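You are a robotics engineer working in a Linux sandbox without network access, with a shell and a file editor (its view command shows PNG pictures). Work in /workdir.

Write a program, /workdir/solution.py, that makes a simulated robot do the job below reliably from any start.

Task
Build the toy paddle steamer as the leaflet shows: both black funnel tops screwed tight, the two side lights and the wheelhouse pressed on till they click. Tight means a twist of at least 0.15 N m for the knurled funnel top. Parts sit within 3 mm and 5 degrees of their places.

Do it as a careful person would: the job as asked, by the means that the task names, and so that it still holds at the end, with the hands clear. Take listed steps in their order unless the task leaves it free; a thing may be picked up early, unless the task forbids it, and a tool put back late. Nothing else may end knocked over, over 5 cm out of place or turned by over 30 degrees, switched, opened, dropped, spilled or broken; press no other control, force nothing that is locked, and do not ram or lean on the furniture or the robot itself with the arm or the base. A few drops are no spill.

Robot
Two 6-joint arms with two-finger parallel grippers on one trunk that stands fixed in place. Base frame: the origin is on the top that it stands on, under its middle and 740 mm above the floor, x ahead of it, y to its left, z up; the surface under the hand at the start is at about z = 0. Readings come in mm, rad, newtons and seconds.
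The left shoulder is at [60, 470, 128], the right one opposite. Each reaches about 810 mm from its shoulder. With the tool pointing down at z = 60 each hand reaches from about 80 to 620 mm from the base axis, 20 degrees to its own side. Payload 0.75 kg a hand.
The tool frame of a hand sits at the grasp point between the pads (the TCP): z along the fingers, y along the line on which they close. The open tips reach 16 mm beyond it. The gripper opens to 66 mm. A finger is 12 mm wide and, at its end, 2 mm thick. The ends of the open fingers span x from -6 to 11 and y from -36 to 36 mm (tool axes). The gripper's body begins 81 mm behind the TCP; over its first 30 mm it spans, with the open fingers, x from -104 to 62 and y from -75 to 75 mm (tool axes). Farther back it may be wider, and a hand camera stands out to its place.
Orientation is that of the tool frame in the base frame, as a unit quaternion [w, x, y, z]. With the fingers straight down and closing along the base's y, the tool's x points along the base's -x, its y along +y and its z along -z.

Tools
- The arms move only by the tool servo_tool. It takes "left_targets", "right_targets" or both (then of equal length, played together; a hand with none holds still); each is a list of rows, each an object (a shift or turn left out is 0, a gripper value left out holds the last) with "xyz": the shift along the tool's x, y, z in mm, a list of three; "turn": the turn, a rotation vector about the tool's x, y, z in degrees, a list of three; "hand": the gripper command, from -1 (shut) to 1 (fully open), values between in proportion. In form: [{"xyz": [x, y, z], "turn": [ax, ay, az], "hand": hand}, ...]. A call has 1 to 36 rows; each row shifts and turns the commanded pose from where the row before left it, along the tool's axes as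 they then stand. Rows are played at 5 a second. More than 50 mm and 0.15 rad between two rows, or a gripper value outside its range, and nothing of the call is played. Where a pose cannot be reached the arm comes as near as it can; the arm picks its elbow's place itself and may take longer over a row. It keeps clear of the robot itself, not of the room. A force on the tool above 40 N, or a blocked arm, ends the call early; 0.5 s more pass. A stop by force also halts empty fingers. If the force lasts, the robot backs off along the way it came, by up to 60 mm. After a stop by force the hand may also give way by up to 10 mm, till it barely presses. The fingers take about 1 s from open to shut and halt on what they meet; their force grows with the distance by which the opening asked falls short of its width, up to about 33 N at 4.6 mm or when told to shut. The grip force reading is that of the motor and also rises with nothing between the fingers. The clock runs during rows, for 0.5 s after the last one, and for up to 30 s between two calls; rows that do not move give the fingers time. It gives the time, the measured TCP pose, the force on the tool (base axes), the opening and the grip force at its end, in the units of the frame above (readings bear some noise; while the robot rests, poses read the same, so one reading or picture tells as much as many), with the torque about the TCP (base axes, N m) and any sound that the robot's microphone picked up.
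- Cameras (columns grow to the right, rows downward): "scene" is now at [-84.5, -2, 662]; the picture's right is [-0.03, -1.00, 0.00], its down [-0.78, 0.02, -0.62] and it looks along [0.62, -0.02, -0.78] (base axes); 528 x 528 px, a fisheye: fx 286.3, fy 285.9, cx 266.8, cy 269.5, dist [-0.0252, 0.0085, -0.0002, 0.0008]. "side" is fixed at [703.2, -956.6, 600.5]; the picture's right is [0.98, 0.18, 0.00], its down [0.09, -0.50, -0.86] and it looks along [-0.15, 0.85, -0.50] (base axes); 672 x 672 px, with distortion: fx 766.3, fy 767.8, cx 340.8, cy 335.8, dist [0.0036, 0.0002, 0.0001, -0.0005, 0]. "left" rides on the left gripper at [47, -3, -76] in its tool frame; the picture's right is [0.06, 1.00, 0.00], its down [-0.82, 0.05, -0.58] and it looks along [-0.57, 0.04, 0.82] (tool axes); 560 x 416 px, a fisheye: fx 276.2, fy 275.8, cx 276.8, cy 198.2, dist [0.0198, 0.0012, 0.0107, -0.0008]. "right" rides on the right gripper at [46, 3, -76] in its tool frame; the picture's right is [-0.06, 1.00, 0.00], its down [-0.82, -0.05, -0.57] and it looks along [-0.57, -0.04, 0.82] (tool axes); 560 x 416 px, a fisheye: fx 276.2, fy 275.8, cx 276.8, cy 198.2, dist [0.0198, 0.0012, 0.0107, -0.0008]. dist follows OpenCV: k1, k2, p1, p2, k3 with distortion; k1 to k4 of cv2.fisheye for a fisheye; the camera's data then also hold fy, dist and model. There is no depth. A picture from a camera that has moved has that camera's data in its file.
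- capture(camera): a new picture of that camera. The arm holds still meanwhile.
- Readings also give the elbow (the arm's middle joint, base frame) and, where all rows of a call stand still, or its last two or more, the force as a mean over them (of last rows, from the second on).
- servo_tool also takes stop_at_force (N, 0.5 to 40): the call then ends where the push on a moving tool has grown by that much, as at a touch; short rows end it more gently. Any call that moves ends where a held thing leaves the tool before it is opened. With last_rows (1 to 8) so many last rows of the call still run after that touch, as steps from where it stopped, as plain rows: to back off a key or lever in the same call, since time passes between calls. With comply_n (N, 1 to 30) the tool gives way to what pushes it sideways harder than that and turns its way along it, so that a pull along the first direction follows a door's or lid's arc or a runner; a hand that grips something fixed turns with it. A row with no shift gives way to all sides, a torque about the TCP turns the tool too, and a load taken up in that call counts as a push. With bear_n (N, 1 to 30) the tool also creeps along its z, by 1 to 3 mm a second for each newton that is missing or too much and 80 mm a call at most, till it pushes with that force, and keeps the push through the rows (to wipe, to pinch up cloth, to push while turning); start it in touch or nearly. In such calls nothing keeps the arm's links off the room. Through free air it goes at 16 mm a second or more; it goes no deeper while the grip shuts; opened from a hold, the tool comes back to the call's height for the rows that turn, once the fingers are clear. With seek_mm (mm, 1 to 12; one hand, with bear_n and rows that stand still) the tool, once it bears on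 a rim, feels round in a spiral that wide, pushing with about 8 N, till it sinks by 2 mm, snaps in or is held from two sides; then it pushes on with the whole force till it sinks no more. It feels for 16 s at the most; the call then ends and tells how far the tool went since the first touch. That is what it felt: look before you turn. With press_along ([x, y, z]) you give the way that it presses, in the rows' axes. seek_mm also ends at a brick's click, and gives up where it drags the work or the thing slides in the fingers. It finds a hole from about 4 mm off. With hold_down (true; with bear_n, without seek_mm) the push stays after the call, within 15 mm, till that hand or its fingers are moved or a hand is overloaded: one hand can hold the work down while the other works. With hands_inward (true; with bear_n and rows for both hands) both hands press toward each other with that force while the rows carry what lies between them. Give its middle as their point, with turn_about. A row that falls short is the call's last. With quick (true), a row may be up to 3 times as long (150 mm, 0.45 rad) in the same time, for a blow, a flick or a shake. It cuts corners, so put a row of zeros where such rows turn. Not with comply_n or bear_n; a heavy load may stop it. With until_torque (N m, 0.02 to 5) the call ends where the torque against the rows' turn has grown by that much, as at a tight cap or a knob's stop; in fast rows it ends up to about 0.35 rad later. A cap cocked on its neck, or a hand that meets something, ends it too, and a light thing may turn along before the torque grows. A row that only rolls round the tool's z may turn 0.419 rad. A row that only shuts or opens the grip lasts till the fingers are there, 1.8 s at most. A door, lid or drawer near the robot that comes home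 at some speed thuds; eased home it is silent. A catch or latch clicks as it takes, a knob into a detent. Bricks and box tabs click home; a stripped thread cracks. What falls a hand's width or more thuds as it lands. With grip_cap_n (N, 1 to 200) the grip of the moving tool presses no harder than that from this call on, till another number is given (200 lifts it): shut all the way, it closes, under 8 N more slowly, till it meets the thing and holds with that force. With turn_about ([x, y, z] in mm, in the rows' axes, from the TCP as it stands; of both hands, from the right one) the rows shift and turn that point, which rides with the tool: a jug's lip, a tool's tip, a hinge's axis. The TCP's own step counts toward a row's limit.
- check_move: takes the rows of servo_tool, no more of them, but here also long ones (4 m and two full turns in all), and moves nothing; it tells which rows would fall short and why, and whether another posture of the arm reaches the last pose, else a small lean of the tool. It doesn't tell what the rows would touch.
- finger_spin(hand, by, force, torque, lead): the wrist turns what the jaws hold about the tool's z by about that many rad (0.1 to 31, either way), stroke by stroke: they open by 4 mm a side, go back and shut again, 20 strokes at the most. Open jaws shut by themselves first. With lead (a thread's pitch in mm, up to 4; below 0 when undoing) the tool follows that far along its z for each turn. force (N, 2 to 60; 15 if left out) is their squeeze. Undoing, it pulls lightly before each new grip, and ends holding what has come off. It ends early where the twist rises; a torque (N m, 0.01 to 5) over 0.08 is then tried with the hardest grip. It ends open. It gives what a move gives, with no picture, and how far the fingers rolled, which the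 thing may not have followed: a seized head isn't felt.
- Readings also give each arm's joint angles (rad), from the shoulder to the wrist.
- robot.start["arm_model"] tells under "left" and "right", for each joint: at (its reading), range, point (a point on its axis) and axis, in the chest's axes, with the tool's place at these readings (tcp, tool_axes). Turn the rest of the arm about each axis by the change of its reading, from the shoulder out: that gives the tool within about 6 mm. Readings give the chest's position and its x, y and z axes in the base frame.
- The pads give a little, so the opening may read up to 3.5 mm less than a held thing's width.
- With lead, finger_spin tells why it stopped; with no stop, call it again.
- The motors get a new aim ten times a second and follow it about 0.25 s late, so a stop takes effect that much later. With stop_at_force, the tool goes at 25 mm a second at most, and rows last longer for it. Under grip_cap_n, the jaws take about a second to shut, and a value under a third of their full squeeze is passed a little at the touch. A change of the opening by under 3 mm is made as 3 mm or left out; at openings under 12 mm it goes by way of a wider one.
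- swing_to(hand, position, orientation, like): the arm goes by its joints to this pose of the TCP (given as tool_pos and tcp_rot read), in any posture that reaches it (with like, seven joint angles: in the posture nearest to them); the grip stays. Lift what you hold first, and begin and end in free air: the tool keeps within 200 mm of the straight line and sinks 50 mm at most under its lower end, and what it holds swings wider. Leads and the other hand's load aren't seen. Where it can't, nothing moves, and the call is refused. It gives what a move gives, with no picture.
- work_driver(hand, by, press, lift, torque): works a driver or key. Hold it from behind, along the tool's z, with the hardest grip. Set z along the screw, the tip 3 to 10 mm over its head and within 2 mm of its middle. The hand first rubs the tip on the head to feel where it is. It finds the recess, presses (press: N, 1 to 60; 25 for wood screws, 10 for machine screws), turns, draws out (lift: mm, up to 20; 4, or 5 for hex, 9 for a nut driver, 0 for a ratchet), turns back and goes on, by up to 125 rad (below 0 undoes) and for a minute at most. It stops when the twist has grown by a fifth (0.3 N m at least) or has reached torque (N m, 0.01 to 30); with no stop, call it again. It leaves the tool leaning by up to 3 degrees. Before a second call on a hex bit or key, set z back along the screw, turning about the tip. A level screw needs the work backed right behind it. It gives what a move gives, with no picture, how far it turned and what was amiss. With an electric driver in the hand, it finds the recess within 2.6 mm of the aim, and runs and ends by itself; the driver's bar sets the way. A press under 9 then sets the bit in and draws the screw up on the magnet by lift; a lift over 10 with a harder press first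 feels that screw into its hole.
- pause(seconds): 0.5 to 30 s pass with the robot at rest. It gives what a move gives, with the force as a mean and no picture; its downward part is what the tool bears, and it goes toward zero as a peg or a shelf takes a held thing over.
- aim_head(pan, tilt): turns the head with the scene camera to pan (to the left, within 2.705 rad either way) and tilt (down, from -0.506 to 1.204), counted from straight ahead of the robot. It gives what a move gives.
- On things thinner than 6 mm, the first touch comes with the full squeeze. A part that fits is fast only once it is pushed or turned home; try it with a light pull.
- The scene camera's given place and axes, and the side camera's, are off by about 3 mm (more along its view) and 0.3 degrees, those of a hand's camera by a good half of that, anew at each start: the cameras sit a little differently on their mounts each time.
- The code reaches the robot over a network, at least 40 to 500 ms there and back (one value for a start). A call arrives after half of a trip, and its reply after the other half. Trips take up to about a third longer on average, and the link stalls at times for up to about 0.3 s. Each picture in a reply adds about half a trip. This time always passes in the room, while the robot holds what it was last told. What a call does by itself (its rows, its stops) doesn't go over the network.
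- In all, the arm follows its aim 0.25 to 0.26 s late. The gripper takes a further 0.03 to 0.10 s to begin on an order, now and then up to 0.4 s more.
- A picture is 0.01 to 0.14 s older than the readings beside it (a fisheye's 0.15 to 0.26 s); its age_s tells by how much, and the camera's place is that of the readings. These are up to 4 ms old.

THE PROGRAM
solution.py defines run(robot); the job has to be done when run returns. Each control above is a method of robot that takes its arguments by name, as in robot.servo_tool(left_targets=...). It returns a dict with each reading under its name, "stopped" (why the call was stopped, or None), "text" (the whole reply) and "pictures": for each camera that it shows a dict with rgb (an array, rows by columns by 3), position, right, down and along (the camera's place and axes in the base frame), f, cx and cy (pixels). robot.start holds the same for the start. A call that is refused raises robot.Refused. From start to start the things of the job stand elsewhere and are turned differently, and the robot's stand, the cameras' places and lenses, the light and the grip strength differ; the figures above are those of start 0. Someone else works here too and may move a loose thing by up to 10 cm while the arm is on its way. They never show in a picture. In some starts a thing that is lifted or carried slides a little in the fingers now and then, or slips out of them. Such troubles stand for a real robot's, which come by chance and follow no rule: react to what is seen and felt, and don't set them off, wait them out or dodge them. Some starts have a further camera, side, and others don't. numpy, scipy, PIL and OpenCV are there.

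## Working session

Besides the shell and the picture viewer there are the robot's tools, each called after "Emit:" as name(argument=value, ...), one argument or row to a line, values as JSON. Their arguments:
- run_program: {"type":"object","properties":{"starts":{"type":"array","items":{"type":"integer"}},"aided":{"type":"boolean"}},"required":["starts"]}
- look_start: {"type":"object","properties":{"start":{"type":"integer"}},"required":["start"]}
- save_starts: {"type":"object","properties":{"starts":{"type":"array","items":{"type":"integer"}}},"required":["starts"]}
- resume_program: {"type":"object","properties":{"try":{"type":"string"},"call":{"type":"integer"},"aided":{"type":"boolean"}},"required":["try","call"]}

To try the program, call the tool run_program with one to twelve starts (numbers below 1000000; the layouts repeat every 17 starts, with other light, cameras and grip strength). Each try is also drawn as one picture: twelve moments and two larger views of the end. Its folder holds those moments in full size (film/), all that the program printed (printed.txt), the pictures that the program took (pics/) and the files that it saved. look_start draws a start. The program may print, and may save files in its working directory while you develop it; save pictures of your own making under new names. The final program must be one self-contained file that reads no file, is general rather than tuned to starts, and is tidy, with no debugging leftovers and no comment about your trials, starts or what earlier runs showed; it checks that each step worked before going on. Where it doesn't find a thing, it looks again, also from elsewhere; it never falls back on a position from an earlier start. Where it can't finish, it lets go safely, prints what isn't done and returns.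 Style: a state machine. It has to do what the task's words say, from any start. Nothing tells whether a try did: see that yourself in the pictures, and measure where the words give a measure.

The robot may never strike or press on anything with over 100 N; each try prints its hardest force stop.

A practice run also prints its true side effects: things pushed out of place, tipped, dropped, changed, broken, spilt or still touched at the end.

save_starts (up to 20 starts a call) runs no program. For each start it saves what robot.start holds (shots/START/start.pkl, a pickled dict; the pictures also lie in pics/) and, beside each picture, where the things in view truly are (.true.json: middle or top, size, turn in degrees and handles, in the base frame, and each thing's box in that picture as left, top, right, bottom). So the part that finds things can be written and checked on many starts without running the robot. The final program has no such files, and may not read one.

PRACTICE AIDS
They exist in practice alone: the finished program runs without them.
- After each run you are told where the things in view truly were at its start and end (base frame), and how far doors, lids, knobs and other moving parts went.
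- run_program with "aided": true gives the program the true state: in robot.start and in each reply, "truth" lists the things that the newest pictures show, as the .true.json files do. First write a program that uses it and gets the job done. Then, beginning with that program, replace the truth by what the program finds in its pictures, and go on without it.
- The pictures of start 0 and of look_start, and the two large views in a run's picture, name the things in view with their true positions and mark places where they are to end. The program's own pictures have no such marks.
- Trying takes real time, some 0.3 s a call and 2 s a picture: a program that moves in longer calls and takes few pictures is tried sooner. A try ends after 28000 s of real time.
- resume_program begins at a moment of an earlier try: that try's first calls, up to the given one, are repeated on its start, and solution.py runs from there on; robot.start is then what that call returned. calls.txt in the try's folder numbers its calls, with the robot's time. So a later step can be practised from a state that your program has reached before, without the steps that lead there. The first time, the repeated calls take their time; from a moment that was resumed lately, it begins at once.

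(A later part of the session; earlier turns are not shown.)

Emit:
run_program(
  starts=[75,60,61,62,63,65,66,68,69,74,76,84],
)

```text
start 75: the program ran to its end; ended at 1532 s after 1072 calls; force stops 0; side effects: none; picture: runs/039_start75/film.png
truly, at the start (base frame, mm): steamer hull middle [485.0, -34.0, 68.0], turned 86.0 degrees; toy boiler middle [537.0, -270.0, 25.0], turned 90.0 degrees; paddle wheel middle [632.0, -272.0, 27.0], turned 90.0 degrees; steamer deck middle [422.0, -356.0, 27.0], turned 68.0 degrees; steamer cabin middle [632.0, -404.0, 21.0], turned 90.0 degrees; cabin roof middle [537.0, -393.0, 21.0], turned 90.0 degrees; steamer funnel middle [453.0, 265.0, 24.0], turned -108.0 degrees; steamer funnel middle [368.0, 191.0, 20.0], turned 159.0 degrees; life ring middle [524.0, 177.0, 5.0], turned -20.0 degrees; flag mast middle [458.0, 357.0, 54.0], turned 90.0 degrees; toy captain middle [667.0, 359.0, 23.0], turned -148.0 degrees; toy sailor middle [585.0, 333.0, 23.0], turned 5.0 degrees; knurled funnel top middle [519.0, 233.0, 12.0], turned 90.0 degrees; knurled funnel top middle [633.0, 243.0, 12.0], turned 86.0 degrees; red side light middle [578.0, 291.0, 12.0], turned 47.0 degrees; green side light middle [524.0, 278.0, 12.0], turned -1.0 degrees
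truly, at the end (base frame, mm): steamer hull middle [363.0, 99.0, 68.0], turned 83.0 degrees; toy boiler middle [362.0, 83.0, 41.0], turned 129.0 degrees; paddle wheel middle [346.0, -43.0, 29.0], turned 83.0 degrees; steamer deck middle [366.0, 122.0, 48.0], turned 83.0 degrees; steamer cabin middle [364.0, 105.0, 59.0], turned 83.0 degrees; cabin roof middle [365.0, 104.0, 85.0], turned 83.0 degrees; steamer funnel middle [365.0, 112.0, 104.0], turned -129.0 degrees; steamer funnel middle [359.0, 56.0, 104.0], turned -176.0 degrees; life ring middle [379.0, 222.0, 47.0], turned -15.0 degrees; flag mast middle [379.0, 222.0, 92.0], turned 84.0 degrees; toy captain middle [375.0, 192.0, 61.0], turned 125.0 degrees; toy sailor middle [353.0, 15.0, 61.0], turned -72.0 degrees; knurled funnel top middle [358.0, 56.0, 131.0], turned 59.0 degrees; knurled funnel top middle [365.0, 111.0, 131.0], turned -98.0 degrees; red side light middle [329.0, 145.0, 46.0], turned -38.0 degrees; green side light middle [408.0, 135.0, 46.0], turned -79.0 degrees
setback 955 insert sailor the boat is not where it was
t 1532 calls 1072 pics 184 real 2871 left 0

start 60: the program ran to its end; ended at 1432 s after 1049 calls; force stops 0; side effects: none; picture: runs/039_start60/film.png
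truly, at the start (base frame, mm): steamer hull middle [493.0, 121.0, 68.0], turned -19.0 degrees; toy boiler middle [543.0, -171.0, 25.0], turned 88.0 degrees; paddle wheel middle [638.0, -176.0, 27.0], turned 88.0 degrees; steamer deck middle [378.0, -290.0, 24.0], turned 99.0 degrees; steamer cabin middle [634.0, -308.0, 21.0], turned 88.0 degrees; cabin roof middle [539.0, -294.0, 21.0], turned 88.0 degrees; steamer funnel middle [396.0, 271.0, 20.0], turned 64.0 degrees; steamer funnel middle [444.0, 418.0, 24.0], turned 113.0 degrees; life ring middle [642.0, 457.0, 9.0], turned 90.0 degrees; flag mast middle [458.0, 457.0, 54.0], turned 90.0 degrees; toy captain middle [581.0, 333.0, 23.0], turned 90.0 degrees; toy sailor middle [601.0, 443.0, 23.0], turned 163.0 degrees; knurled funnel top middle [615.0, 381.0, 12.0], turned 31.0 degrees; knurled funnel top middle [523.0, 353.0, 12.0], turned 159.0 degrees; red side light middle [575.0, 283.0, 8.0], turned -10.0 degrees; green side light middle [657.0, 282.0, 8.0], turned -93.0 degrees
truly, at the end (base frame, mm): steamer hull middle [454.0, 173.0, 68.0], turned 44.0 degrees; toy boiler middle [444.0, 163.0, 41.0], turned -178.0 degrees; paddle wheel middle [351.0, 74.0, 29.0], turned 44.0 degrees; steamer deck middle [471.0, 189.0, 48.0], turned 45.0 degrees; steamer cabin middle [459.0, 177.0, 59.0], turned 44.0 degrees; cabin roof middle [459.0, 177.0, 85.0], turned 44.0 degrees; steamer funnel middle [463.0, 182.0, 104.0], turned 46.0 degrees; steamer funnel middle [424.0, 143.0, 104.0], turned 17.0 degrees; life ring middle [543.0, 261.0, 47.0], turned 101.0 degrees; flag mast middle [543.0, 260.0, 92.0], turned 46.0 degrees; toy captain middle [521.0, 238.0, 61.0], turned 61.0 degrees; toy sailor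 middle [395.0, 114.0, 61.0], turned -148.0 degrees; knurled funnel top middle [463.0, 182.0, 132.0], turned -7.0 degrees; knurled funnel top middle [423.0, 143.0, 131.0], turned 113.0 degrees; red side light middle [456.0, 231.0, 46.0], turned -13.0 degrees; green side light middle [512.0, 174.0, 46.0], turned 52.0 degrees
t 1432 calls 1049 pics 185 real 2781 left 0

start 61: the program ran to its end; ended at 1730 s after 1000 calls; force stops 0; side effects: none; picture: runs/039_start61/film.png
truly, at the start (base frame, mm): steamer hull middle [526.0, -34.0, 68.0], turned 108.0 degrees; toy boiler middle [531.0, -280.0, 25.0], turned 90.0 degrees; paddle wheel middle [626.0, -282.0, 27.0], turned 90.0 degrees; steamer deck middle [368.0, -380.0, 26.0], turned -46.0 degrees; steamer cabin middle [625.0, -414.0, 21.0], turned 90.0 degrees; cabin roof middle [530.0, -403.0, 21.0], turned 90.0 degrees; steamer funnel middle [378.0, 168.0, 20.0], turned -16.0 degrees; steamer funnel middle [446.0, 315.0, 24.0], turned -40.0 degrees; life ring middle [610.0, 223.0, 9.0], turned 134.0 degrees; flag mast middle [458.0, 357.0, 54.0], turned 90.0 degrees; toy captain middle [547.0, 175.0, 19.0], turned -40.0 degrees; toy sailor middle [504.0, 336.0, 23.0], turned -6.0 degrees; knurled funnel top middle [519.0, 233.0, 12.0], turned 90.0 degrees; knurled funnel top middle [469.0, 250.0, 12.0], turned 62.0 degrees; red side light middle [544.0, 351.0, 12.0], turned 126.0 degrees; green side light middle [519.0, 279.0, 12.0], turned 114.0 degrees
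truly, at the end (base frame, mm): steamer hull middle [336.0, 329.0, 68.0], turned -70.0 degrees; toy boiler middle [330.0, 343.0, 41.0], turned 123.0 degrees; paddle wheel middle [286.0, 464.0, 29.0], turned -69.0 degrees; steamer deck middle [343.0, 308.0, 48.0], turned -70.0 degrees; steamer cabin middle [337.0, 323.0, 59.0], turned -70.0 degrees; cabin roof middle [337.0, 324.0, 85.0], turned -69.0 degrees; steamer funnel middle [341.0, 317.0, 104.0], turned 66.0 degrees; steamer funnel middle [321.0, 369.0, 104.0], turned -124.0 degrees; life ring middle [377.0, 213.0, 47.0], turned 126.0 degrees; flag mast middle [378.0, 213.0, 92.0], turned -69.0 degrees; toy captain middle [367.0, 243.0, 61.0], turned 178.0 degrees; toy sailor middle [306.0, 408.0, 61.0], turned 103.0 degrees; knurled funnel top middle [321.0, 369.0, 132.0], turned 87.0 degrees; knurled funnel top middle [340.0, 317.0, 131.0], turned 55.0 degrees; red side light middle [388.0, 304.0, 46.0], turned -45.0 degrees; green side light middle [313.0, 276.0, 46.0], turned -94.0 degrees
setback 220 insert green light the hand does not get to the seat
t 1730 calls 1000 pics 167 real 3309 left 0

start 62: the program ran to its end; ended at 1182 s after 873 calls; force stops 0; side effects: none; picture: runs/039_start62/film.png
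truly, at the start (base frame, mm): steamer hull middle [567.0, -39.0, 68.0], turned -25.0 degrees; toy boiler middle [545.0, -231.0, 25.0], turned 87.0 degrees; paddle wheel middle [640.0, -239.0, 27.0], turned 87.0 degrees; steamer deck middle [444.0, -307.0, 26.0], turned -91.0 degrees; steamer cabin middle [616.0, -375.0, 21.0], turned 73.0 degrees; cabin roof middle [538.0, -354.0, 21.0], turned 87.0 degrees; steamer funnel middle [439.0, 363.0, 24.0], turned 146.0 degrees; steamer funnel middle [380.0, 269.0, 20.0], turned 89.0 degrees; life ring middle [499.0, 398.0, 9.0], turned -76.0 degrees; flag mast middle [458.0, 407.0, 54.0], turned 90.0 degrees; toy captain middle [461.0, 295.0, 23.0], turned -113.0 degrees; toy sailor middle [610.0, 355.0, 23.0], turned 100.0 degrees; knurled funnel top middle [536.0, 226.0, 8.0], turned -57.0 degrees; knurled funnel top middle [511.0, 291.0, 12.0], turned 28.0 degrees; red side light middle [659.0, 289.0, 12.0], turned -14.0 degrees; green side light middle [629.0, 230.0, 8.0], turned 178.0 degrees
truly, at the end (base frame, mm): steamer hull middle [367.0, 200.0, 68.0], turned 99.0 degrees; toy boiler middle [370.0, 186.0, 41.0], turned -119.0 degrees; paddle wheel middle [390.0, 59.0, 29.0], turned 100.0 degrees; steamer deck middle [363.0, 223.0, 48.0], turned 99.0 degrees; steamer cabin middle [366.0, 207.0, 59.0], turned 99.0 degrees; cabin roof middle [367.0, 206.0, 85.0], turned 99.0 degrees; steamer funnel middle [374.0, 158.0, 104.0], turned 86.0 degrees; steamer funnel middle [365.0, 213.0, 104.0], turned 11.0 degrees; life ring middle [347.0, 323.0, 47.0], turned -38.0 degrees; flag mast middle [347.0, 323.0, 92.0], turned 101.0 degrees; toy captain middle [353.0, 292.0, 61.0], turned -172.0 degrees; toy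 sailor middle [380.0, 117.0, 61.0], turned -148.0 degrees; knurled funnel top middle [365.0, 213.0, 131.0], turned -11.0 degrees; knurled funnel top middle [374.0, 158.0, 131.0], turned -7.0 degrees; red side light middle [321.0, 235.0, 46.0], turned 2.0 degrees; green side light middle [400.0, 248.0, 46.0], turned 88.0 degrees
t 1182 calls 873 pics 156 real 2234 left 0

start 63: the program ran to its end; ended at 1525 s after 1066 calls; force stops 0; side effects: none; picture: runs/039_start63/film.png
truly, at the start (base frame, mm): steamer hull middle [550.0, -28.0, 68.0], turned -112.0 degrees; toy boiler middle [540.0, -272.0, 25.0], turned 91.0 degrees; paddle wheel middle [635.0, -272.0, 27.0], turned 91.0 degrees; steamer deck middle [375.0, -358.0, 25.0], turned 148.0 degrees; steamer cabin middle [639.0, -404.0, 21.0], turned 91.0 degrees; cabin roof middle [546.0, -431.0, 20.0], turned -95.0 degrees; steamer funnel middle [324.0, 236.0, 20.0], turned 100.0 degrees; steamer funnel middle [459.0, 168.0, 20.0], turned -1.0 degrees; life ring middle [621.0, 175.0, 5.0], turned -164.0 degrees; flag mast middle [440.0, 361.0, 54.0], turned 90.0 degrees; toy captain middle [569.0, 306.0, 23.0], turned -55.0 degrees; toy sailor middle [520.0, 189.0, 19.0], turned 3.0 degrees; knurled funnel top middle [590.0, 245.0, 12.0], turned 56.0 degrees; knurled funnel top middle [613.0, 361.0, 12.0], turned 168.0 degrees; red side light middle [542.0, 229.0, 12.0], turned 33.0 degrees; green side light middle [624.0, 299.0, 16.0], turned 90.0 degrees
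truly, at the end (base frame, mm): steamer hull middle [351.0, 127.0, 68.0], turned 100.0 degrees; toy boiler middle [354.0, 112.0, 41.0], turned 151.0 degrees; paddle wheel middle [377.0, -14.0, 29.0], turned 101.0 degrees; steamer deck middle [346.0, 149.0, 48.0], turned 101.0 degrees; steamer cabin middle [350.0, 133.0, 59.0], turned 100.0 degrees; cabin roof middle [349.0, 133.0, 85.0], turned 100.0 degrees; steamer funnel middle [348.0, 139.0, 104.0], turned 77.0 degrees; steamer funnel middle [358.0, 85.0, 104.0], turned -46.0 degrees; life ring middle [328.0, 248.0, 47.0], turned -128.0 degrees; flag mast middle [328.0, 248.0, 92.0], turned 102.0 degrees; toy captain middle [334.0, 217.0, 61.0], turned -137.0 degrees; toy sailor middle [365.0, 43.0, 61.0], turned -41.0 degrees; knurled funnel top middle [358.0, 85.0, 131.0], turned 24.0 degrees; knurled funnel top middle [348.0, 140.0, 131.0], turned 124.0 degrees; red side light middle [304.0, 161.0, 46.0], turned 136.0 degrees; green side light middle [382.0, 175.0, 46.0], turned 52.0 degrees
setback 121 take boiler the thing is not where it was
setback 418 insert roof stopped in row 9 (right hand): the held thing left the tool; the comma
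setback 866 take sailor the thing is not where it was
t 1525 calls 1066 pics 183 real 3046 left 0

start 65: the program ran to its end; ended at 1292 s after 980 calls; force stops 0; side effects: none; picture: runs/039_start65/film.png
truly, at the start (base frame, mm): steamer hull middle [503.0, -79.0, 68.0], turned -145.0 degrees; toy boiler middle [537.0, -270.0, 25.0], turned 90.0 degrees; paddle wheel middle [632.0, -272.0, 27.0], turned 90.0 degrees; steamer deck middle [360.0, -345.0, 25.0], turned 171.0 degrees; steamer cabin middle [632.0, -404.0, 21.0], turned 90.0 degrees; cabin roof middle [537.0, -393.0, 21.0], turned 90.0 degrees; steamer funnel middle [432.0, 167.0, 20.0], turned 156.0 degrees; steamer funnel middle [373.0, 207.0, 20.0], turned 176.0 degrees; life ring middle [589.0, 307.0, 9.0], turned -96.0 degrees; flag mast middle [458.0, 357.0, 54.0], turned 90.0 degrees; toy captain middle [598.0, 242.0, 23.0], turned -150.0 degrees; toy sailor middle [505.0, 230.0, 23.0], turned -115.0 degrees; knurled funnel top middle [535.0, 177.0, 8.0], turned 3.0 degrees; knurled funnel top middle [489.0, 290.0, 12.0], turned 157.0 degrees; red side light middle [661.0, 217.0, 12.0], turned 6.0 degrees; green side light middle [661.0, 295.0, 12.0], turned 132.0 degrees
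truly, at the end (base frame, mm): steamer hull middle [331.0, 153.0, 68.0], turned 122.0 degrees; toy boiler middle [338.0, 140.0, 41.0], turned 168.0 degrees; paddle wheel middle [407.0, 32.0, 29.0], turned 122.0 degrees; steamer deck middle [318.0, 173.0, 48.0], turned 123.0 degrees; steamer cabin middle [328.0, 158.0, 59.0], turned 122.0 degrees; cabin roof middle [328.0, 158.0, 85.0], turned 122.0 degrees; steamer funnel middle [353.0, 116.0, 104.0], turned 169.0 degrees; steamer funnel middle [323.0, 164.0, 104.0], turned 102.0 degrees; life ring middle [263.0, 258.0, 47.0], turned -114.0 degrees; flag mast middle [264.0, 258.0, 92.0], turned 124.0 degrees; toy captain middle [280.0, 232.0, 61.0], turned 178.0 degrees; toy sailor middle [376.0, 83.0, 61.0], turned -124.0 degrees; knurled funnel top middle [353.0, 117.0, 131.0], turned 50.0 degrees; knurled funnel top middle [324.0, 164.0, 131.0], turned 104.0 degrees; red side light middle [274.0, 167.0, 46.0], turned 62.0 degrees; green side light middle [342.0, 210.0, 46.0], turned 82.0 degrees
setback 471 insert aft funnel the hand does not get to the seat
t 1292 calls 980 pics 167 real 2731 left 0

start 66: the program ran to its end; ended at 1294 s after 915 calls; force stops 0; side effects: none; picture: runs/039_start66/film.png
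truly, at the start (base frame, mm): steamer hull middle [499.0, 14.0, 68.0], turned -132.0 degrees; toy boiler middle [543.0, -215.0, 25.0], turned 88.0 degrees; paddle wheel middle [638.0, -221.0, 27.0], turned 88.0 degrees; steamer deck middle [408.0, -323.0, 28.0], turned -66.0 degrees; steamer cabin middle [634.0, -352.0, 21.0], turned 88.0 degrees; cabin roof middle [539.0, -338.0, 21.0], turned 88.0 degrees; steamer funnel middle [403.0, 259.0, 20.0], turned -133.0 degrees; steamer funnel middle [458.0, 345.0, 24.0], turned 90.0 degrees; life ring middle [592.0, 394.0, 9.0], turned 83.0 degrees; flag mast middle [458.0, 407.0, 54.0], turned 90.0 degrees; toy captain middle [517.0, 230.0, 19.0], turned -79.0 degrees; toy sailor middle [608.0, 337.0, 23.0], turned 21.0 degrees; knurled funnel top middle [523.0, 294.0, 12.0], turned 0.0 degrees; knurled funnel top middle [519.0, 345.0, 12.0], turned 90.0 degrees; red side light middle [570.0, 259.0, 12.0], turned -176.0 degrees; green side light middle [653.0, 312.0, 12.0], turned -105.0 degrees
truly, at the end (base frame, mm): steamer hull middle [339.0, 120.0, 68.0], turned 96.0 degrees; toy boiler middle [341.0, 105.0, 41.0], turned -109.0 degrees; paddle wheel middle [355.0, -23.0, 29.0], turned 96.0 degrees; steamer deck middle [337.0, 142.0, 48.0], turned 96.0 degrees; steamer cabin middle [339.0, 126.0, 59.0], turned 96.0 degrees; cabin roof middle [339.0, 126.0, 85.0], turned 96.0 degrees; steamer funnel middle [338.0, 133.0, 104.0], turned -159.0 degrees; steamer funnel middle [343.0, 77.0, 104.0], turned 106.0 degrees; life ring middle [326.0, 242.0, 47.0], turned 30.0 degrees; flag mast middle [326.0, 242.0, 92.0], turned 97.0 degrees; toy captain middle [330.0, 212.0, 61.0], turned -87.0 degrees; toy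 sailor middle [348.0, 36.0, 61.0], turned 132.0 degrees; knurled funnel top middle [344.0, 77.0, 131.0], turned -33.0 degrees; knurled funnel top middle [338.0, 133.0, 131.0], turned 45.0 degrees; red side light middle [295.0, 157.0, 46.0], turned -51.0 degrees; green side light middle [375.0, 166.0, 46.0], turned 85.0 degrees
setback 862 insert life ring the part has swung round since the move was planned
t 1294 calls 915 pics 163 real 2531 left 0

start 68: the program ran to its end; ended at 1866 s after 1092 calls; force stops 0; side effects: none; picture: runs/039_start68/film.png
truly, at the start (base frame, mm): steamer hull middle [524.0, -23.0, 68.0], turned 143.0 degrees; toy boiler middle [532.0, -278.0, 25.0], turned 90.0 degrees; paddle wheel middle [627.0, -280.0, 27.0], turned 90.0 degrees; steamer deck middle [432.0, -399.0, 27.0], turned 85.0 degrees; steamer cabin middle [626.0, -412.0, 21.0], turned 90.0 degrees; cabin roof middle [531.0, -401.0, 21.0], turned 90.0 degrees; steamer funnel middle [458.0, 233.0, 24.0], turned 90.0 degrees; steamer funnel middle [389.0, 209.0, 20.0], turned 140.0 degrees; life ring middle [576.0, 241.0, 9.0], turned 177.0 degrees; flag mast middle [458.0, 357.0, 54.0], turned 90.0 degrees; toy captain middle [486.0, 177.0, 19.0], turned -132.0 degrees; toy sailor middle [524.0, 225.0, 23.0], turned -68.0 degrees; knurled funnel top middle [631.0, 244.0, 12.0], turned 57.0 degrees; knurled funnel top middle [534.0, 306.0, 12.0], turned -166.0 degrees; red side light middle [615.0, 361.0, 12.0], turned 22.0 degrees; green side light middle [581.0, 357.0, 12.0], turned 153.0 degrees
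truly, at the end (base frame, mm): steamer hull middle [268.0, 379.0, 68.0], turned 19.0 degrees; toy boiler middle [254.0, 373.0, 41.0], turned -150.0 degrees; paddle wheel middle [133.0, 331.0, 29.0], turned 19.0 degrees; steamer deck middle [289.0, 386.0, 48.0], turned 19.0 degrees; steamer cabin middle [272.0, 381.0, 59.0], turned 19.0 degrees; cabin roof middle [273.0, 380.0, 85.0], turned 19.0 degrees; steamer funnel middle [228.0, 365.0, 104.0], turned 78.0 degrees; steamer funnel middle [280.0, 383.0, 104.0], turned 148.0 degrees; life ring middle [384.0, 419.0, 47.0], turned -151.0 degrees; flag mast middle [384.0, 419.0, 92.0], turned 20.0 degrees; toy captain middle [355.0, 409.0, 61.0], turned -177.0 degrees; toy sailor middle [188.0, 352.0, 61.0], turned 100.0 degrees; knurled funnel top middle [227.0, 365.0, 131.0], turned -102.0 degrees; knurled funnel top middle [280.0, 383.0, 131.0], turned -158.0 degrees; red side light middle [294.0, 430.0, 47.0], turned -58.0 degrees; green side light middle [320.0, 355.0, 46.0], turned -119.0 degrees
setback 57 take boiler the thing is not where it was
t 1866 calls 1092 pics 186 real 3708 left 0

start 69: the program ran to its end; ended at 1668 s after 1187 calls; force stops 0; side effects: none; picture: runs/039_start69/film.png
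truly, at the start (base frame, mm): steamer hull middle [524.0, -70.0, 68.0], turned -157.0 degrees; toy boiler middle [537.0, -270.0, 25.0], turned 90.0 degrees; paddle wheel middle [632.0, -272.0, 27.0], turned 90.0 degrees; steamer deck middle [363.0, -365.0, 24.0], turned -62.0 degrees; steamer cabin middle [632.0, -393.0, 21.0], turned -76.0 degrees; cabin roof middle [537.0, -393.0, 21.0], turned 90.0 degrees; steamer funnel middle [457.0, 287.0, 24.0], turned -179.0 degrees; steamer funnel middle [374.0, 185.0, 20.0], turned -7.0 degrees; life ring middle [602.0, 356.0, 9.0], turned -40.0 degrees; flag mast middle [458.0, 357.0, 54.0], turned 90.0 degrees; toy captain middle [593.0, 255.0, 23.0], turned 121.0 degrees; toy sailor middle [562.0, 295.0, 23.0], turned 134.0 degrees; knurled funnel top middle [435.0, 156.0, 8.0], turned 50.0 degrees; knurled funnel top middle [657.0, 246.0, 12.0], turned 103.0 degrees; red side light middle [590.0, 180.0, 8.0], turned 100.0 degrees; green side light middle [481.0, 233.0, 12.0], turned 135.0 degrees
truly, at the end (base frame, mm): steamer hull middle [270.0, 366.0, 68.0], turned 27.0 degrees; toy boiler middle [257.0, 359.0, 41.0], turned 72.0 degrees; paddle wheel middle [142.0, 302.0, 29.0], turned -153.0 degrees; steamer deck middle [291.0, 375.0, 48.0], turned 26.0 degrees; steamer cabin middle [275.0, 368.0, 59.0], turned 26.0 degrees; cabin roof middle [275.0, 368.0, 85.0], turned 28.0 degrees; steamer funnel middle [231.0, 346.0, 104.0], turned -152.0 degrees; steamer funnel middle [281.0, 372.0, 104.0], turned -6.0 degrees; life ring middle [382.0, 419.0, 47.0], turned 1.0 degrees; flag mast middle [382.0, 419.0, 92.0], turned 25.0 degrees; toy captain middle [354.0, 406.0, 61.0], turned -93.0 degrees; toy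 sailor middle [195.0, 329.0, 61.0], turned 173.0 degrees; knurled funnel top middle [231.0, 346.0, 131.0], turned 55.0 degrees; knurled funnel top middle [281.0, 371.0, 131.0], turned -65.0 degrees; red side light middle [290.0, 420.0, 46.0], turned -87.0 degrees; green side light middle [325.0, 349.0, 46.0], turned 85.0 degrees
t 1668 calls 1187 pics 209 real 3100 left 0

start 74: the program ran to its end; ended at 1458 s after 966 calls; force stops 0; side effects: none; picture: runs/039_start74/film.png
truly, at the start (base frame, mm): steamer hull middle [492.0, -16.0, 68.0], turned 11.0 degrees; toy boiler middle [552.0, -280.0, 25.0], turned 86.0 degrees; paddle wheel middle [647.0, -288.0, 27.0], turned 86.0 degrees; steamer deck middle [444.0, -343.0, 27.0], turned -99.0 degrees; steamer cabin middle [638.0, -420.0, 21.0], turned 86.0 degrees; cabin roof middle [544.0, -403.0, 21.0], turned 86.0 degrees; steamer funnel middle [370.0, 184.0, 20.0], turned -175.0 degrees; steamer funnel middle [379.0, 254.0, 20.0], turned -125.0 degrees; life ring middle [595.0, 309.0, 9.0], turned -180.0 degrees; flag mast middle [458.0, 357.0, 54.0], turned 90.0 degrees; toy captain middle [500.0, 364.0, 23.0], turned -122.0 degrees; toy sailor middle [590.0, 210.0, 23.0], turned -167.0 degrees; knurled funnel top middle [519.0, 233.0, 12.0], turned 90.0 degrees; knurled funnel top middle [546.0, 174.0, 8.0], turned 29.0 degrees; red side light middle [587.0, 258.0, 12.0], turned -3.0 degrees; green side light middle [665.0, 236.0, 12.0], turned 86.0 degrees
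truly, at the end (base frame, mm): steamer hull middle [300.0, 366.0, 68.0], turned 53.0 degrees; toy boiler middle [291.0, 354.0, 41.0], turned 105.0 degrees; paddle wheel middle [214.0, 251.0, 29.0], turned 53.0 degrees; steamer deck middle [313.0, 385.0, 48.0], turned 53.0 degrees; steamer cabin middle [303.0, 372.0, 59.0], turned 53.0 degrees; cabin roof middle [304.0, 371.0, 85.0], turned 52.0 degrees; steamer funnel middle [274.0, 332.0, 104.0], turned -171.0 degrees; steamer funnel middle [307.0, 377.0, 104.0], turned -108.0 degrees; life ring middle [373.0, 467.0, 47.0], turned -109.0 degrees; flag mast middle [374.0, 467.0, 92.0], turned 57.0 degrees; toy captain middle [355.0, 442.0, 61.0], turned -49.0 degrees; toy sailor middle [249.0, 299.0, 61.0], turned -42.0 degrees; knurled funnel top middle [274.0, 332.0, 131.0], turned 71.0 degrees; knurled funnel top middle [308.0, 377.0, 131.0], turned 10.0 degrees; red side light middle [293.0, 424.0, 46.0], turned -115.0 degrees; green side light middle [357.0, 376.0, 46.0], turned -180.0 degrees
setback 776 take wheelhouse the thing is not where it was
t 1458 calls 966 pics 166 real 2818 left 0

start 76: the program ran to its end; ended at 2306 s after 1600 calls; force stops 0; side effects: none; picture: runs/039_start76/film.png
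truly, at the start (base frame, mm): steamer hull middle [509.0, 52.0, 68.0], turned 30.0 degrees; toy boiler middle [549.0, -220.0, 25.0], turned 85.0 degrees; paddle wheel middle [644.0, -231.0, 27.0], turned 85.0 degrees; steamer deck middle [379.0, -287.0, 26.0], turned 17.0 degrees; steamer cabin middle [631.0, -363.0, 21.0], turned 85.0 degrees; cabin roof middle [538.0, -343.0, 21.0], turned 85.0 degrees; steamer funnel middle [445.0, 316.0, 24.0], turned -95.0 degrees; steamer funnel middle [409.0, 212.0, 20.0], turned 30.0 degrees; life ring middle [622.0, 379.0, 9.0], turned -92.0 degrees; flag mast middle [458.0, 407.0, 54.0], turned 90.0 degrees; toy captain middle [603.0, 331.0, 23.0], turned -169.0 degrees; toy sailor middle [581.0, 407.0, 23.0], turned 90.0 degrees; knurled funnel top middle [544.0, 264.0, 12.0], turned 143.0 degrees; knurled funnel top middle [509.0, 330.0, 12.0], turned -120.0 degrees; red side light middle [666.0, 323.0, 12.0], turned 174.0 degrees; green side light middle [557.0, 353.0, 12.0], turned 96.0 degrees
truly, at the end (base frame, mm): steamer hull middle [308.0, 364.0, 68.0], turned -67.0 degrees; toy boiler middle [301.0, 377.0, 41.0], turned 68.0 degrees; paddle wheel middle [249.0, 494.0, 29.0], turned -67.0 degrees; steamer deck middle [316.0, 343.0, 48.0], turned -67.0 degrees; steamer cabin middle [309.0, 358.0, 59.0], turned -68.0 degrees; cabin roof middle [310.0, 358.0, 85.0], turned -67.0 degrees; steamer funnel middle [290.0, 403.0, 104.0], turned -164.0 degrees; steamer funnel middle [313.0, 351.0, 104.0], turned 173.0 degrees; life ring middle [356.0, 250.0, 47.0], turned -111.0 degrees; flag mast middle [356.0, 250.0, 92.0], turned -68.0 degrees; toy captain middle [344.0, 279.0, 61.0], turned -116.0 degrees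; toy sailor middle [275.0, 441.0, 61.0], turned 37.0 degrees; knurled funnel top middle [291.0, 403.0, 131.0], turned -162.0 degrees; knurled funnel top middle [313.0, 352.0, 132.0], turned -145.0 degrees; red side light middle [361.0, 341.0, 46.0], turned 68.0 degrees; green side light middle [288.0, 309.0, 46.0], turned -65.0 degrees
setback 546 tow aft funnel the hand has landed on something
setback 683 insert aft funnel the part does not go in
setback 1383 insert life ring the part has swung round since the move was planned
setback 1453 insert life ring the part has swung round since the move was planned
t 2306 calls 1600 pics 272 real 5987 left 0

start 84: the program ran to its end; ended at 2111 s after 1370 calls; force stops 5, the hardest at 40 N; side effects: ps funnel is still touched; picture: runs/039_start84/film.png
truly, at the start (base frame, mm): steamer hull middle [562.0, -90.0, 68.0], turned -31.0 degrees; toy boiler middle [551.0, -374.0, 25.0], turned 84.0 degrees; paddle wheel middle [645.0, -385.0, 27.0], turned 84.0 degrees; steamer deck middle [401.0, -353.0, 26.0], turned 93.0 degrees; steamer cabin middle [632.0, -517.0, 21.0], turned 84.0 degrees; cabin roof middle [539.0, -496.0, 21.0], turned 84.0 degrees; steamer funnel middle [458.0, 133.0, 24.0], turned 90.0 degrees; steamer funnel middle [389.0, 118.0, 20.0], turned -147.0 degrees; life ring middle [642.0, 257.0, 9.0], turned 90.0 degrees; flag mast middle [458.0, 257.0, 54.0], turned 90.0 degrees; toy captain middle [494.0, 71.0, 19.0], turned 83.0 degrees; toy sailor middle [583.0, 114.0, 23.0], turned -97.0 degrees; knurled funnel top middle [530.0, 144.0, 12.0], turned 42.0 degrees; knurled funnel top middle [468.0, 191.0, 12.0], turned 165.0 degrees; red side light middle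 [637.0, 112.0, 12.0], turned 100.0 degrees; green side light middle [614.0, 193.0, 12.0], turned 70.0 degrees
truly, at the end (base frame, mm): steamer hull middle [661.0, 50.0, 77.0], turned 50.0 degrees; toy boiler middle [650.0, 40.0, 50.0], turned -177.0 degrees; paddle wheel middle [569.0, -58.0, 30.0], turned -128.0 degrees; steamer deck middle [675.0, 68.0, 59.0], turned 49.0 degrees; steamer cabin middle [664.0, 54.0, 69.0], turned 49.0 degrees; cabin roof middle [665.0, 51.0, 95.0], turned 50.0 degrees; steamer funnel middle [634.0, 12.0, 111.0], turned 30.0 degrees; steamer funnel middle [666.0, 62.0, 166.0], turned -107.0 degrees; life ring middle [647.0, 262.0, 9.0], turned 92.0 degrees; flag mast middle [463.0, 256.0, 54.0], turned 92.0 degrees; toy captain middle [494.0, 71.0, 19.0], turned 83.0 degrees; toy sailor middle [592.0, 117.0, 23.0], turned -95.0 degrees; knurled funnel top middle [538.0, 145.0, 12.0], turned 44.0 degrees; knurled funnel top middle [475.0, 191.0, 12.0], turned 167.0 degrees; red side light middle [657.0, 109.0, 62.0], turned 96.0 degrees; green side light middle [718.0, 58.0, 55.0], turned 129.0 degrees
setback 669 tow aft funnel stopped in row 2 (left hand): the force on the tool passed its limit a
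setback 749 tow aft funnel stopped in row 5 (left hand): the force on the tool passed its limit a
setback 877 tow fore funnel stopped in row 20 (left hand): the force on the tool passed its limit 
setback 896 tow fore funnel stopped in row 2 (left hand): the force on the tool passed its limit a
setback 902 tow fore funnel the thing is not where it was
setback 918 tow fore funnel stopped in row 4 (left hand): the force on the tool passed its limit a
setback 949 insert fore funnel the hand has landed on something
setback 959 insert fore funnel the hand has landed on something
setback 1073 insert fore funnel the part has swung round since the move was planned
setback 1079 insert fore funnel the boat is not where it was
setback 1265 insert fore funnel the part does not go in
setback 1367 insert fore funnel the hand does not get to the seat
t 2110 calls 1370 pics 215 real 5907 left 8
```

```bash
cd /workdir/w; grep -n "TOW\|towing\|SETBACK\|TICK_OFF\|course" ../runs/039_start84/dev.txt | cut -d: -f2- | cut -c1-210 | head -60
```

```text
[29 61]   course 16.0 (12, [array([549., -81., -31.]), array([ 501., -213.,  -31.])]) cost 25.0 now 52.0 1.7s
[29 61]   course 60.0 (12, [array([549., -81., -31.]), array([ 501., -213.,  -31.])]) cost 30.5 now 52.0 1.7s
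[29 61]   towing hull right cost 1.7 lean 20 griptilt 20 w 9.1 at [572. -95.  61.] stop None (12, [array([549., -81., -31.]), array([ 501., -213.,  -31.])])
[29 61] TOW boiler try 1.0 h -16.3 [548.6 -80.8 -31.2]
[82 142] TICK_OFF boiler try 1.0 h 0.2 [ 499.4 -214.8  -31. ]
[119 189] TICK_OFF paddle wheel try 1.0 h 2.0 [ 499.5 -215.2  -31. ]
[355 599] TICK_OFF green light try 9.0 h -0.0 [ 497.9 -213.9  -31.1]
[486 801] TICK_OFF red light try 3.0 h 7.2 [ 493.  -215.   -34.8]
[539 881] TICK_OFF deck try 1.0 h -1.0 [ 483.7 -226.9  -32.2]
[590 947] TICK_OFF cabin try 1.0 h 0.2 [ 484.3 -227.   -32.2]
[635 1006] TICK_OFF roof try 1.0 h 0.1 [ 484.5 -227.2  -32.3]
[635 1006]   course 16.0 (24, [array([ 484., -227.,  -32.]), array([412., -83.,  94.])]) cost 48.4 now 72.1 1.4s
[635 1006]   course 60.0 (59, [array([ 484., -227.,  -32.]), array([304., 337.,  10.])]) cost 14.5 now 72.1 1.5s
[635 1006]   towing hull right cost 8.9 lean 20 griptilt 20 w 9.1 at [ 508. -242.  106.] stop None (15, [array([ 484., -227.,  -32.]), array([496., -59., -32.])])
[635 1006] TOW aft funnel try 1.0 h -79.6 [ 484.5 -227.2  -32.3]
[653 1041]   course 16.0 (24, [array([499., -57., -32.]), array([415., -81.,  94.])]) cost 48.0 now 71.4 1.7s
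[653 1041]   course 60.0 (46, [array([499., -57., -32.]), array([283., 315.,  22.])]) cost 14.1 now 71.4 1.7s
[653 1041]   towing hull left cost 9.1 lean 30 griptilt 30 w 9.1 at [474. -41. 106.] stop None (46, [array([499., -57., -32.]), array([283., 315.,  22.])])
[653 1041] TOW aft funnel try 1.0 h -79.3 [499.  -57.1 -31.7]
[669 1071] SETBACK stopped in row 2 (left hand): the force on the tool passed its limit at 40 N (the readings are from after the stop); the commanded pose is now the measured one
[672 1075]   course 16.0 (22, [array([494., -54., -32.]), array([ 422., -102.,   88.])]) cost 48.0 now 70.6 1.5s
[672 1075]   course 60.0 (43, [array([494., -54., -32.]), array([278., 318.,  16.])]) cost 14.5 now 70.6 1.7s
[672 1075]   towing hull right cost 3.5 lean 30 griptilt 30 w 9.1 at [517. -69. 141.] stop None (22, [array([494., -54., -32.]), array([ 422., -102.,   88.])])
[672 1075] TOW aft funnel try 1.0 h -79.2 [494.5 -53.7 -32.1]
[693 1118]   course 60.0 (76, [array([ 423., -101.,   87.]), array([291., 319.,  15.])]) cost 15.6 now 40.7 1.6s
[693 1118]   towing hull right cost 9.9 lean 20 griptilt 20 w 9.1 at [425. -74. 106.] stop None (8, [array([ 423., -101.,   87.]), array([507., -98.,  74.])])
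[693 1118] TOW aft funnel try 1.0 h -79.4 [ 423.4 -101.5   87.4]
[716 1157]   course 16.0 (9, [array([510., -96.,  73.]), array([414., -84.,  91.])]) cost 45.6 now 56.8 1.7s
[716 1157]   course 60.0 (69, [array([510., -96.,  73.]), array([282., 312.,  19.])]) cost 15.4 now 56.8 1.7s
[716 1157]   towing hull right cost 11.0 lean 30 griptilt 30 w 9.1 at [517. -70. 105.] stop None (3, [array([510., -96.,  73.]), array([534., -80.,  66.])])
[716 1157] TOW aft funnel try 1.0 h -79.3 [509.9 -95.6  73.5]
[733 1182]   course 16.0 (10, [array([533., -78.,  66.]), array([ 425., -102.,   90.])]) cost 46.3 now 57.7 1.6s
[733 1182]   course 60.0 (65, [array([533., -78.,  66.]), array([305., 330.,  12.])]) cost 15.0 now 57.7 1.7s
[733 1182]   towing hull left cost 7.5 lean 60 griptilt 60 w 9.1 at [539. -50. 139.] stop None (65, [array([533., -78.,  66.]), array([305., 330.,  12.])])
[733 1182] TOW aft funnel try 1.0 h -79.3 [532.9 -78.   66.1]
[749 1215] SETBACK stopped in row 5 (left hand): the force on the tool passed its limit at 40 N (the readings are from after the stop); the commanded pose is now the measured one
[819 1305] TICK_OFF aft funnel try 2.0 h 0.1 [543.2 -66.6  64. ]
[819 1305]   course 16.0 (12, [array([543., -67.,  64.]), array([ 423., -103.,   88.])]) cost 38.3 now 51.9 1.7s
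[819 1305]   course 60.0 (65, [array([543., -67.,  64.]), array([291., 317.,  16.])]) cost 14.7 now 51.9 1.7s
[819 1305]   towing hull right cost 2.4 lean 30 griptilt 30 w 9.1 at [555. -43. 106.] stop None (12, [array([543., -67.,  64.]), array([ 423., -103.,   88.])])
[819 1305] TOW fore funnel try 1.0 h -83.5 [543.2 -66.6  64. ]
[839 1339]   course 60.0 (56, [array([ 423., -100.,   89.]), array([303., 332.,  11.])]) cost 15.1 now 31.9 1.6s
[839 1339]   towing hull right cost 9.9 lean 20 griptilt 20 w 9.1 at [424. -72. 106.] stop None (7, [array([ 423., -100.,   89.]), array([469., -78.,  53.])])
[839 1339] TOW fore funnel try 1.0 h -83.4 [423.4 -99.7  88.5]
[861 1374]   course 16.0 (8, [array([469., -75.,  52.]), array([421., -99.,  88.])]) cost 37.7 now 45.8 1.6s
[861 1374]   course 60.0 (68, [array([469., -75.,  52.]), array([301., 333.,  10.])]) cost 14.1 now 45.8 1.6s
[861 1374]   towing hull left cost 9.3 lean 60 griptilt 60 w 9.1 at [482. -49. 139.] stop None (68, [array([469., -75.,  52.]), array([301., 333.,  10.])])
[861 1374] TOW fore funnel try 1.0 h -83.3 [469.  -74.6  52.4]
[877 1416] SETBACK stopped in row 20 (left hand): the force on the tool passed its limit at 40 N (the readings are from after the stop); the commanded pose is now the measured one
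[880 1420]   course 60.0 (51, [array([624.,  52.,  29.]), array([300., 328.,  11.])]) cost 13.8 now 59.3 1.7s
[880 1420]   towing hull left cost 6.3 lean 50 griptilt 50 w 9.1 at [646.  69. 104.] stop None (51, [array([624.,  52.,  29.]), array([300., 328.,  11.])])
[880 1420] TOW fore funnel try 1.0 h -83.3 [624.5  52.2  28.9]
[896 1444] SETBACK stopped in row 2 (left hand): the force on the tool passed its limit at 40 N (the readings are from after the stop); the commanded pose is now the measured one
[899 1448]   course 60.0 (55, [array([617.,  62.,  30.]), array([281., 314.,  24.])]) cost 13.9 now 56.0 1.6s
[899 1448]   towing hull left cost 14.8 lean 60 griptilt 60 w 9.1 at [636.  77. 139.] stop None (14, [array([617.,  62.,  30.]), array([510.,  -5., -24.])])
[899 1448] TOW fore funnel try 1.0 h -83.3 [616.9  62.1  29.6]
[902 1456] SETBACK the thing is not where it was
[902 1456]   course 60.0 (54, [array([624.,  51.,  34.]), array([276., 315.,  16.])]) cost 12.7 now 58.6 1.7s
[902 1456]   towing hull left cost 8.0 lean 60 griptilt 60 w 9.1 at [642.  73. 134.] stop None (54, [array([624.,  51.,  34.]), array([276., 315.,  16.])])
[902 1456] TOW fore funnel try 1.0 h -83.6 [623.9  50.8  33.9]
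```

```bash
cd /workdir/w; cat ../src/k_harbour.py
```

```text
# ---------------------------------------------------------------------------
# Where the hull should lie for the arms to work on it, and how to move it there
# ---------------------------------------------------------------------------

STATION_SPACING = np.array([12, 12, rad(6)])
TOWING_ERROR, LEAST_ROOM, ELBOW_ROOM = 6.0, 4.0, 45.0

# The hull is carried just off the table, or at a higher cost over the trays; with each
# height go the levels at which its way has to be free.
LOW, HIGH = 16.0, 60.0
MOVING_COSTS = {LOW: 2.5, HIGH: 8.0}
LEVELS = {LOW: (3, 16, 30), HIGH: (56, 72, 90, 130, 180)}


def footprint():
    """Points that cover the hull from above."""
    half = np.array([(-153, 0), (-153, 24), (-143, 42), (-88, 50), (80, 50), (117, 43), (140, 33), (165, 16), (175, 0)])
    side = np.vstack([np.linspace(a, b, 2 + int(norm(b - a) / 14)) for a, b in zip(half, half[1:])])
    points = np.vstack([np.multiply(mirrored(side), scale) for scale in ((1, 1), (0.92, 0.6), (0.9, 0.2))])
    return np.pad(np.unique(points, axis=0), ((0, 0), (0, 1)))


FOOTPRINT = footprint()
EASEL_BACK = Shape(Block([(x, y, z) for x, z in ((0, 0), (188, 0), (44, 260)) for y in (-210, 210)], UNSEEN, spacing=30))


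class Harbour:
    """The free space round the hull."""

    def __init__(self, world):
        self.world = world
        self.now = station(world.hull.pose())
        self.others = world.placed(*world.family(world.hull))
        xs, ys = np.arange(0.0, 900, 3), np.arange(-750.0, 751, 3)
        placed = self.others + [(EASEL_BACK, world.things["easel"].pose())] + [(FOOT, arm.shoulder) for arm in world.arms]
        self.free = {height: gaps(placed, np.stack(grid(xs, ys, levels), -1), 0).reshape(len(xs), len(ys), -1).min(2)
                     for height, levels in LEVELS.items()}

    def room(self, stations, height=LOW):
        free, rooms = self.free[height], []
        for part in np.array_split(stations, 1 + len(stations) // 5000):
            cells = np.rint((apply(station_poses(part), FOOTPRINT)[..., :2] + (0, 750)) / 3).astype(int)
            cells = np.clip(cells, 0, np.subtract(free.shape, 1))
            rooms.append(free[cells[..., 0], cells[..., 1]].min(-1))
        return np.concatenate(rooms)

    def hindrance(self, arm, points, leans, margins, sweep):
        """How much the furniture is in the way of an arm that reaches for each point, and of its hand's sweep."""
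        _, first, back = np.unique(points[:, :2] // 20 @ (1000, 1), return_index=True, return_inverse=True)
        points, leans = points[first], leans[first]
        tools = pose(points) @ turn(2, heading(points - arm.shoulder[:3, 3])) @ turn(1, -leans) @ DOWN
        centres = np.concatenate([arm.link_centres(arm.angles(tools)), backed(tools, 110)[:, None, :3, 3]], 1)
        furniture = [thing.placed() for thing in self.world.known() if thing.kind in FURNITURE]
        gap = gaps(furniture, centres, np.r_[LINK_RADII, sweep]).min(1)
        return np.clip(4 - (gap[back] - margins) / 3, 0, 14)

    def step_costs(self, stations, step):
        """About how hard a step is with the hull at each station, by how far the hand would have to lean."""
        world, thing, screwed = self.world, self.world.things[step.part], step.fastening == SCREWED
        pinch = (thing.kind.grips[thing.kind.dislikes.argmin()] @ pose((PAD_MIDDLE, 0, 13)))[:3, 3]
        seated = apply(inverse(world.hull.pose()) @ world.seat(step), pinch)
        points = apply(station_poses(stations), seated[None])[:, 0]
        wrist_height = seated[2] + max(step.slide + 12, HULL.hover) + 85
        upright_reach = np.sqrt(588 ** 2 - wrist_height ** 2) - 15 * screwed
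        costs, margins = [], TOWING_ERROR * (stations != self.now).any(1)
        for arm in world.arms:
            out = points - arm.shoulder[:3, 3]
            reach = np.hypot(out[:, 0], out[:, 1])
            beyond = np.maximum(reach + margins - upright_reach, 0)
            share = np.abs(np.cos(heading(out) - stations[:, 2])) if thing.kind.large else 1
            cost = (beyond / {SCREWED: 5, PRESSED: 60}.get(step.fastening, 10 + 85 * share)) ** 2
            cost += (np.maximum(290 - reach, 0) / 70) ** 2
            cost += self.hindrance(arm, points + 13 * UP, np.minimum(beyond / HAND, 1), margins, 125 if screwed else 80)
            foreign = thing.found and thing.pose()[1, 3] * arm.side < 0
            costs.append(cost + foreign * RESTAGING_COST * (10 if thing.kind is MAST else 2))
        return np.min(costs, 0)

    def costs(self, stations, steps):
        """The steps of the present stage count in full, the next one most."""
        stage = HULL_STEPS if steps[0] in HULL_STEPS else TOPSIDE_STEPS
        costs = [self.step_costs(stations, step) for step in steps]
        return 0.3 * costs[0] + sum(np.minimum(cost, 14) if step in stage else 0.15 * np.minimum(cost, 6)
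                                    for step, cost in zip(steps, costs))

    def elbowing(self, stations, steps):
        """How much the hull at each station would be in the way of the hand that picks up the steps' parts."""
        parts = [self.world.things[step.part] for step in steps if (step in HULL_STEPS) == (steps[0] in HULL_STEPS)]
        cost = np.zeros(len(stations))
        for part in [part for part in parts if part.found and part.parent is None and not part.kind.large]:
            x, y, _ = apply(inverse(station_poses(stations)), apply(part.pose(), part.kind.shape.centre)[None])[:, 0].T
            gap = np.hypot(np.maximum(np.abs(x) - 120, 0), y) - 50 - part.kind.shape.high[0]
            cost += np.clip((ELBOW_ROOM - gap) / 12, 0, 3) ** 2 / 3
        return cost

    def plan(self, planner, steps, stalled):
        """A grip on the hull and the poses to take it through, if a station is much better for the steps.

        After a tow that has stalled, the dearer of the two heights comes first.
        """
        present = self.costs(self.now[None], steps)[0] + planner.restless * self.elbowing(self.now[None], steps[:1])[0]
        courses = [self.course(steps, height) for height, cost in MOVING_COSTS.items() if cost < present]
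        for cost, course, height in sorted(courses, key=lambda option: option[0], reverse=stalled):
            carry, course = self.towing(planner, course, height) if cost < present else (None, None)
            if carry:
                return carry, raised(station_poses(course), LOW if self.room(course[2:]).min() > LEAST_ROOM else height)
        return None, None

    def course(self, steps, height):
        """The cost of the best station that the hull can get to at a height, the stations on its way, and the height."""
        spans = [np.arange(round((low - at) / spacing), round((high - at) / spacing) + 1) for at, spacing, low, high
                 in zip(self.now, STATION_SPACING, (min(250, self.now[0]), min(-360, self.now[1])),
                        (max(620, self.now[0]), max(360, self.now[1])))]
        cells = np.stack(grid(*spans, np.arange(60)), -1)
        stations = self.now + cells * STATION_SPACING
        room, berths = self.room(stations, height), self.room(stations)
        away = np.linalg.norm(np.c_[cells[:, :2], (cells[:, 2] + 30) % 60 - 30], axis=1)
        start = away.argmin()
        passable = room > np.minimum(LEAST_ROOM, room[start] - 1 + 2 * away)
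        numbers = np.where(passable, np.arange(len(cells)), -1).reshape(len(spans[0]), len(spans[1]), 60)
        numbers = np.pad(numbers, ((1, 1), (1, 1), (0, 0)), constant_values=-1)
        toll = 1 + tightness(room) + (berths < LEAST_ROOM)
        edges = []
        for move in np.stack(grid(*[(-1, 0, 1)] * 3), -1)[:13]:
            others = np.roll(numbers, move, (0, 1, 2))
            a, b = (v[(numbers >= 0) & (others >= 0)] for v in (numbers, others))
            edges.append((norm(move * STATION_SPACING * (1, 1, 450)) * (toll[a] + toll[b]) / 2, a, b))
        lengths, a, b = map(np.concatenate, zip(*edges))
        graph = coo_matrix((lengths, (a, b)), shape=(len(cells), len(cells)))
        ways, before = dijkstra(graph, directed=False, indices=start, return_predecessors=True)
        ends = np.flatnonzero((ways < np.inf) & (away >= 2) & (berths > LEAST_ROOM))
        if not ends.size:
            return np.inf, None, height
        costs = self.costs(stations[ends], steps) + self.elbowing(stations[ends], steps)
        costs += ways[ends] / 500 + tightness(berths[ends]) / 3
        route = [ends[costs.argmin()]]
        while route[-1] != start:
            route.append(before[route[-1]])
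        course = stations[route[::-1]]
        course[:, 2] = np.unwrap(course[:, 2])
        for _ in range(6):
            smooth = (course[:-2] + 2 * course[1:-1] + course[2:]) / 4
            better = self.room(smooth, height) >= np.minimum(self.room(course[1:-1], height), 12)
            course[1:-1][better] = smooth[better]
        return costs.min() + MOVING_COSTS[height], course, height

    def towing(self, planner, course, height):
        """The grip that can follow the course farthest, and the part of the course that it follows."""
        hull, best = self.world.hull, (BRUSHING_COST, None, None)
        left = np.arange(len(course))[::-1, None]
        berths = (self.room(course) > LEAST_ROOM) & (np.arange(len(course)) >= 2)
        for arm in self.world.arms:
            costs = planner.grip_costs(arm, hull, hull.pose(), SPARE_TO_TAKE, max(25, height))[0]
            able = np.flatnonzero(costs < BRUSHING_COST)
            tools, widths = station_poses(course)[:, None] @ HULL.grips[able], HULL.widths[able]
            along = planner.rate(arm, [raised(tools, height)], widths, SPARE_TO_LEAVE, self.others)
            leaving = planner.rate(arm, [tools, backed(tools, HULL.hover)], widths, SPARE_TO_LEAVE, self.others)
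            totals = np.maximum(np.maximum.accumulate(along), leaving) + 7 * left / len(course) + 2 * (left > 0)
            totals[~berths] = np.inf
            onward = np.full(len(costs), np.inf)
            onward[able] = totals.min(0)
            carry = Carry(arm, hull, costs[None], onward)
            if carry.cost < best[0]:
                best = carry.cost, carry, course[:1 + totals[:, (costs + onward)[able].argmin()].argmin()]
        return best[1:]


def tightness(room):
    return (np.maximum(16 - room, 0) / 4) ** 2
```

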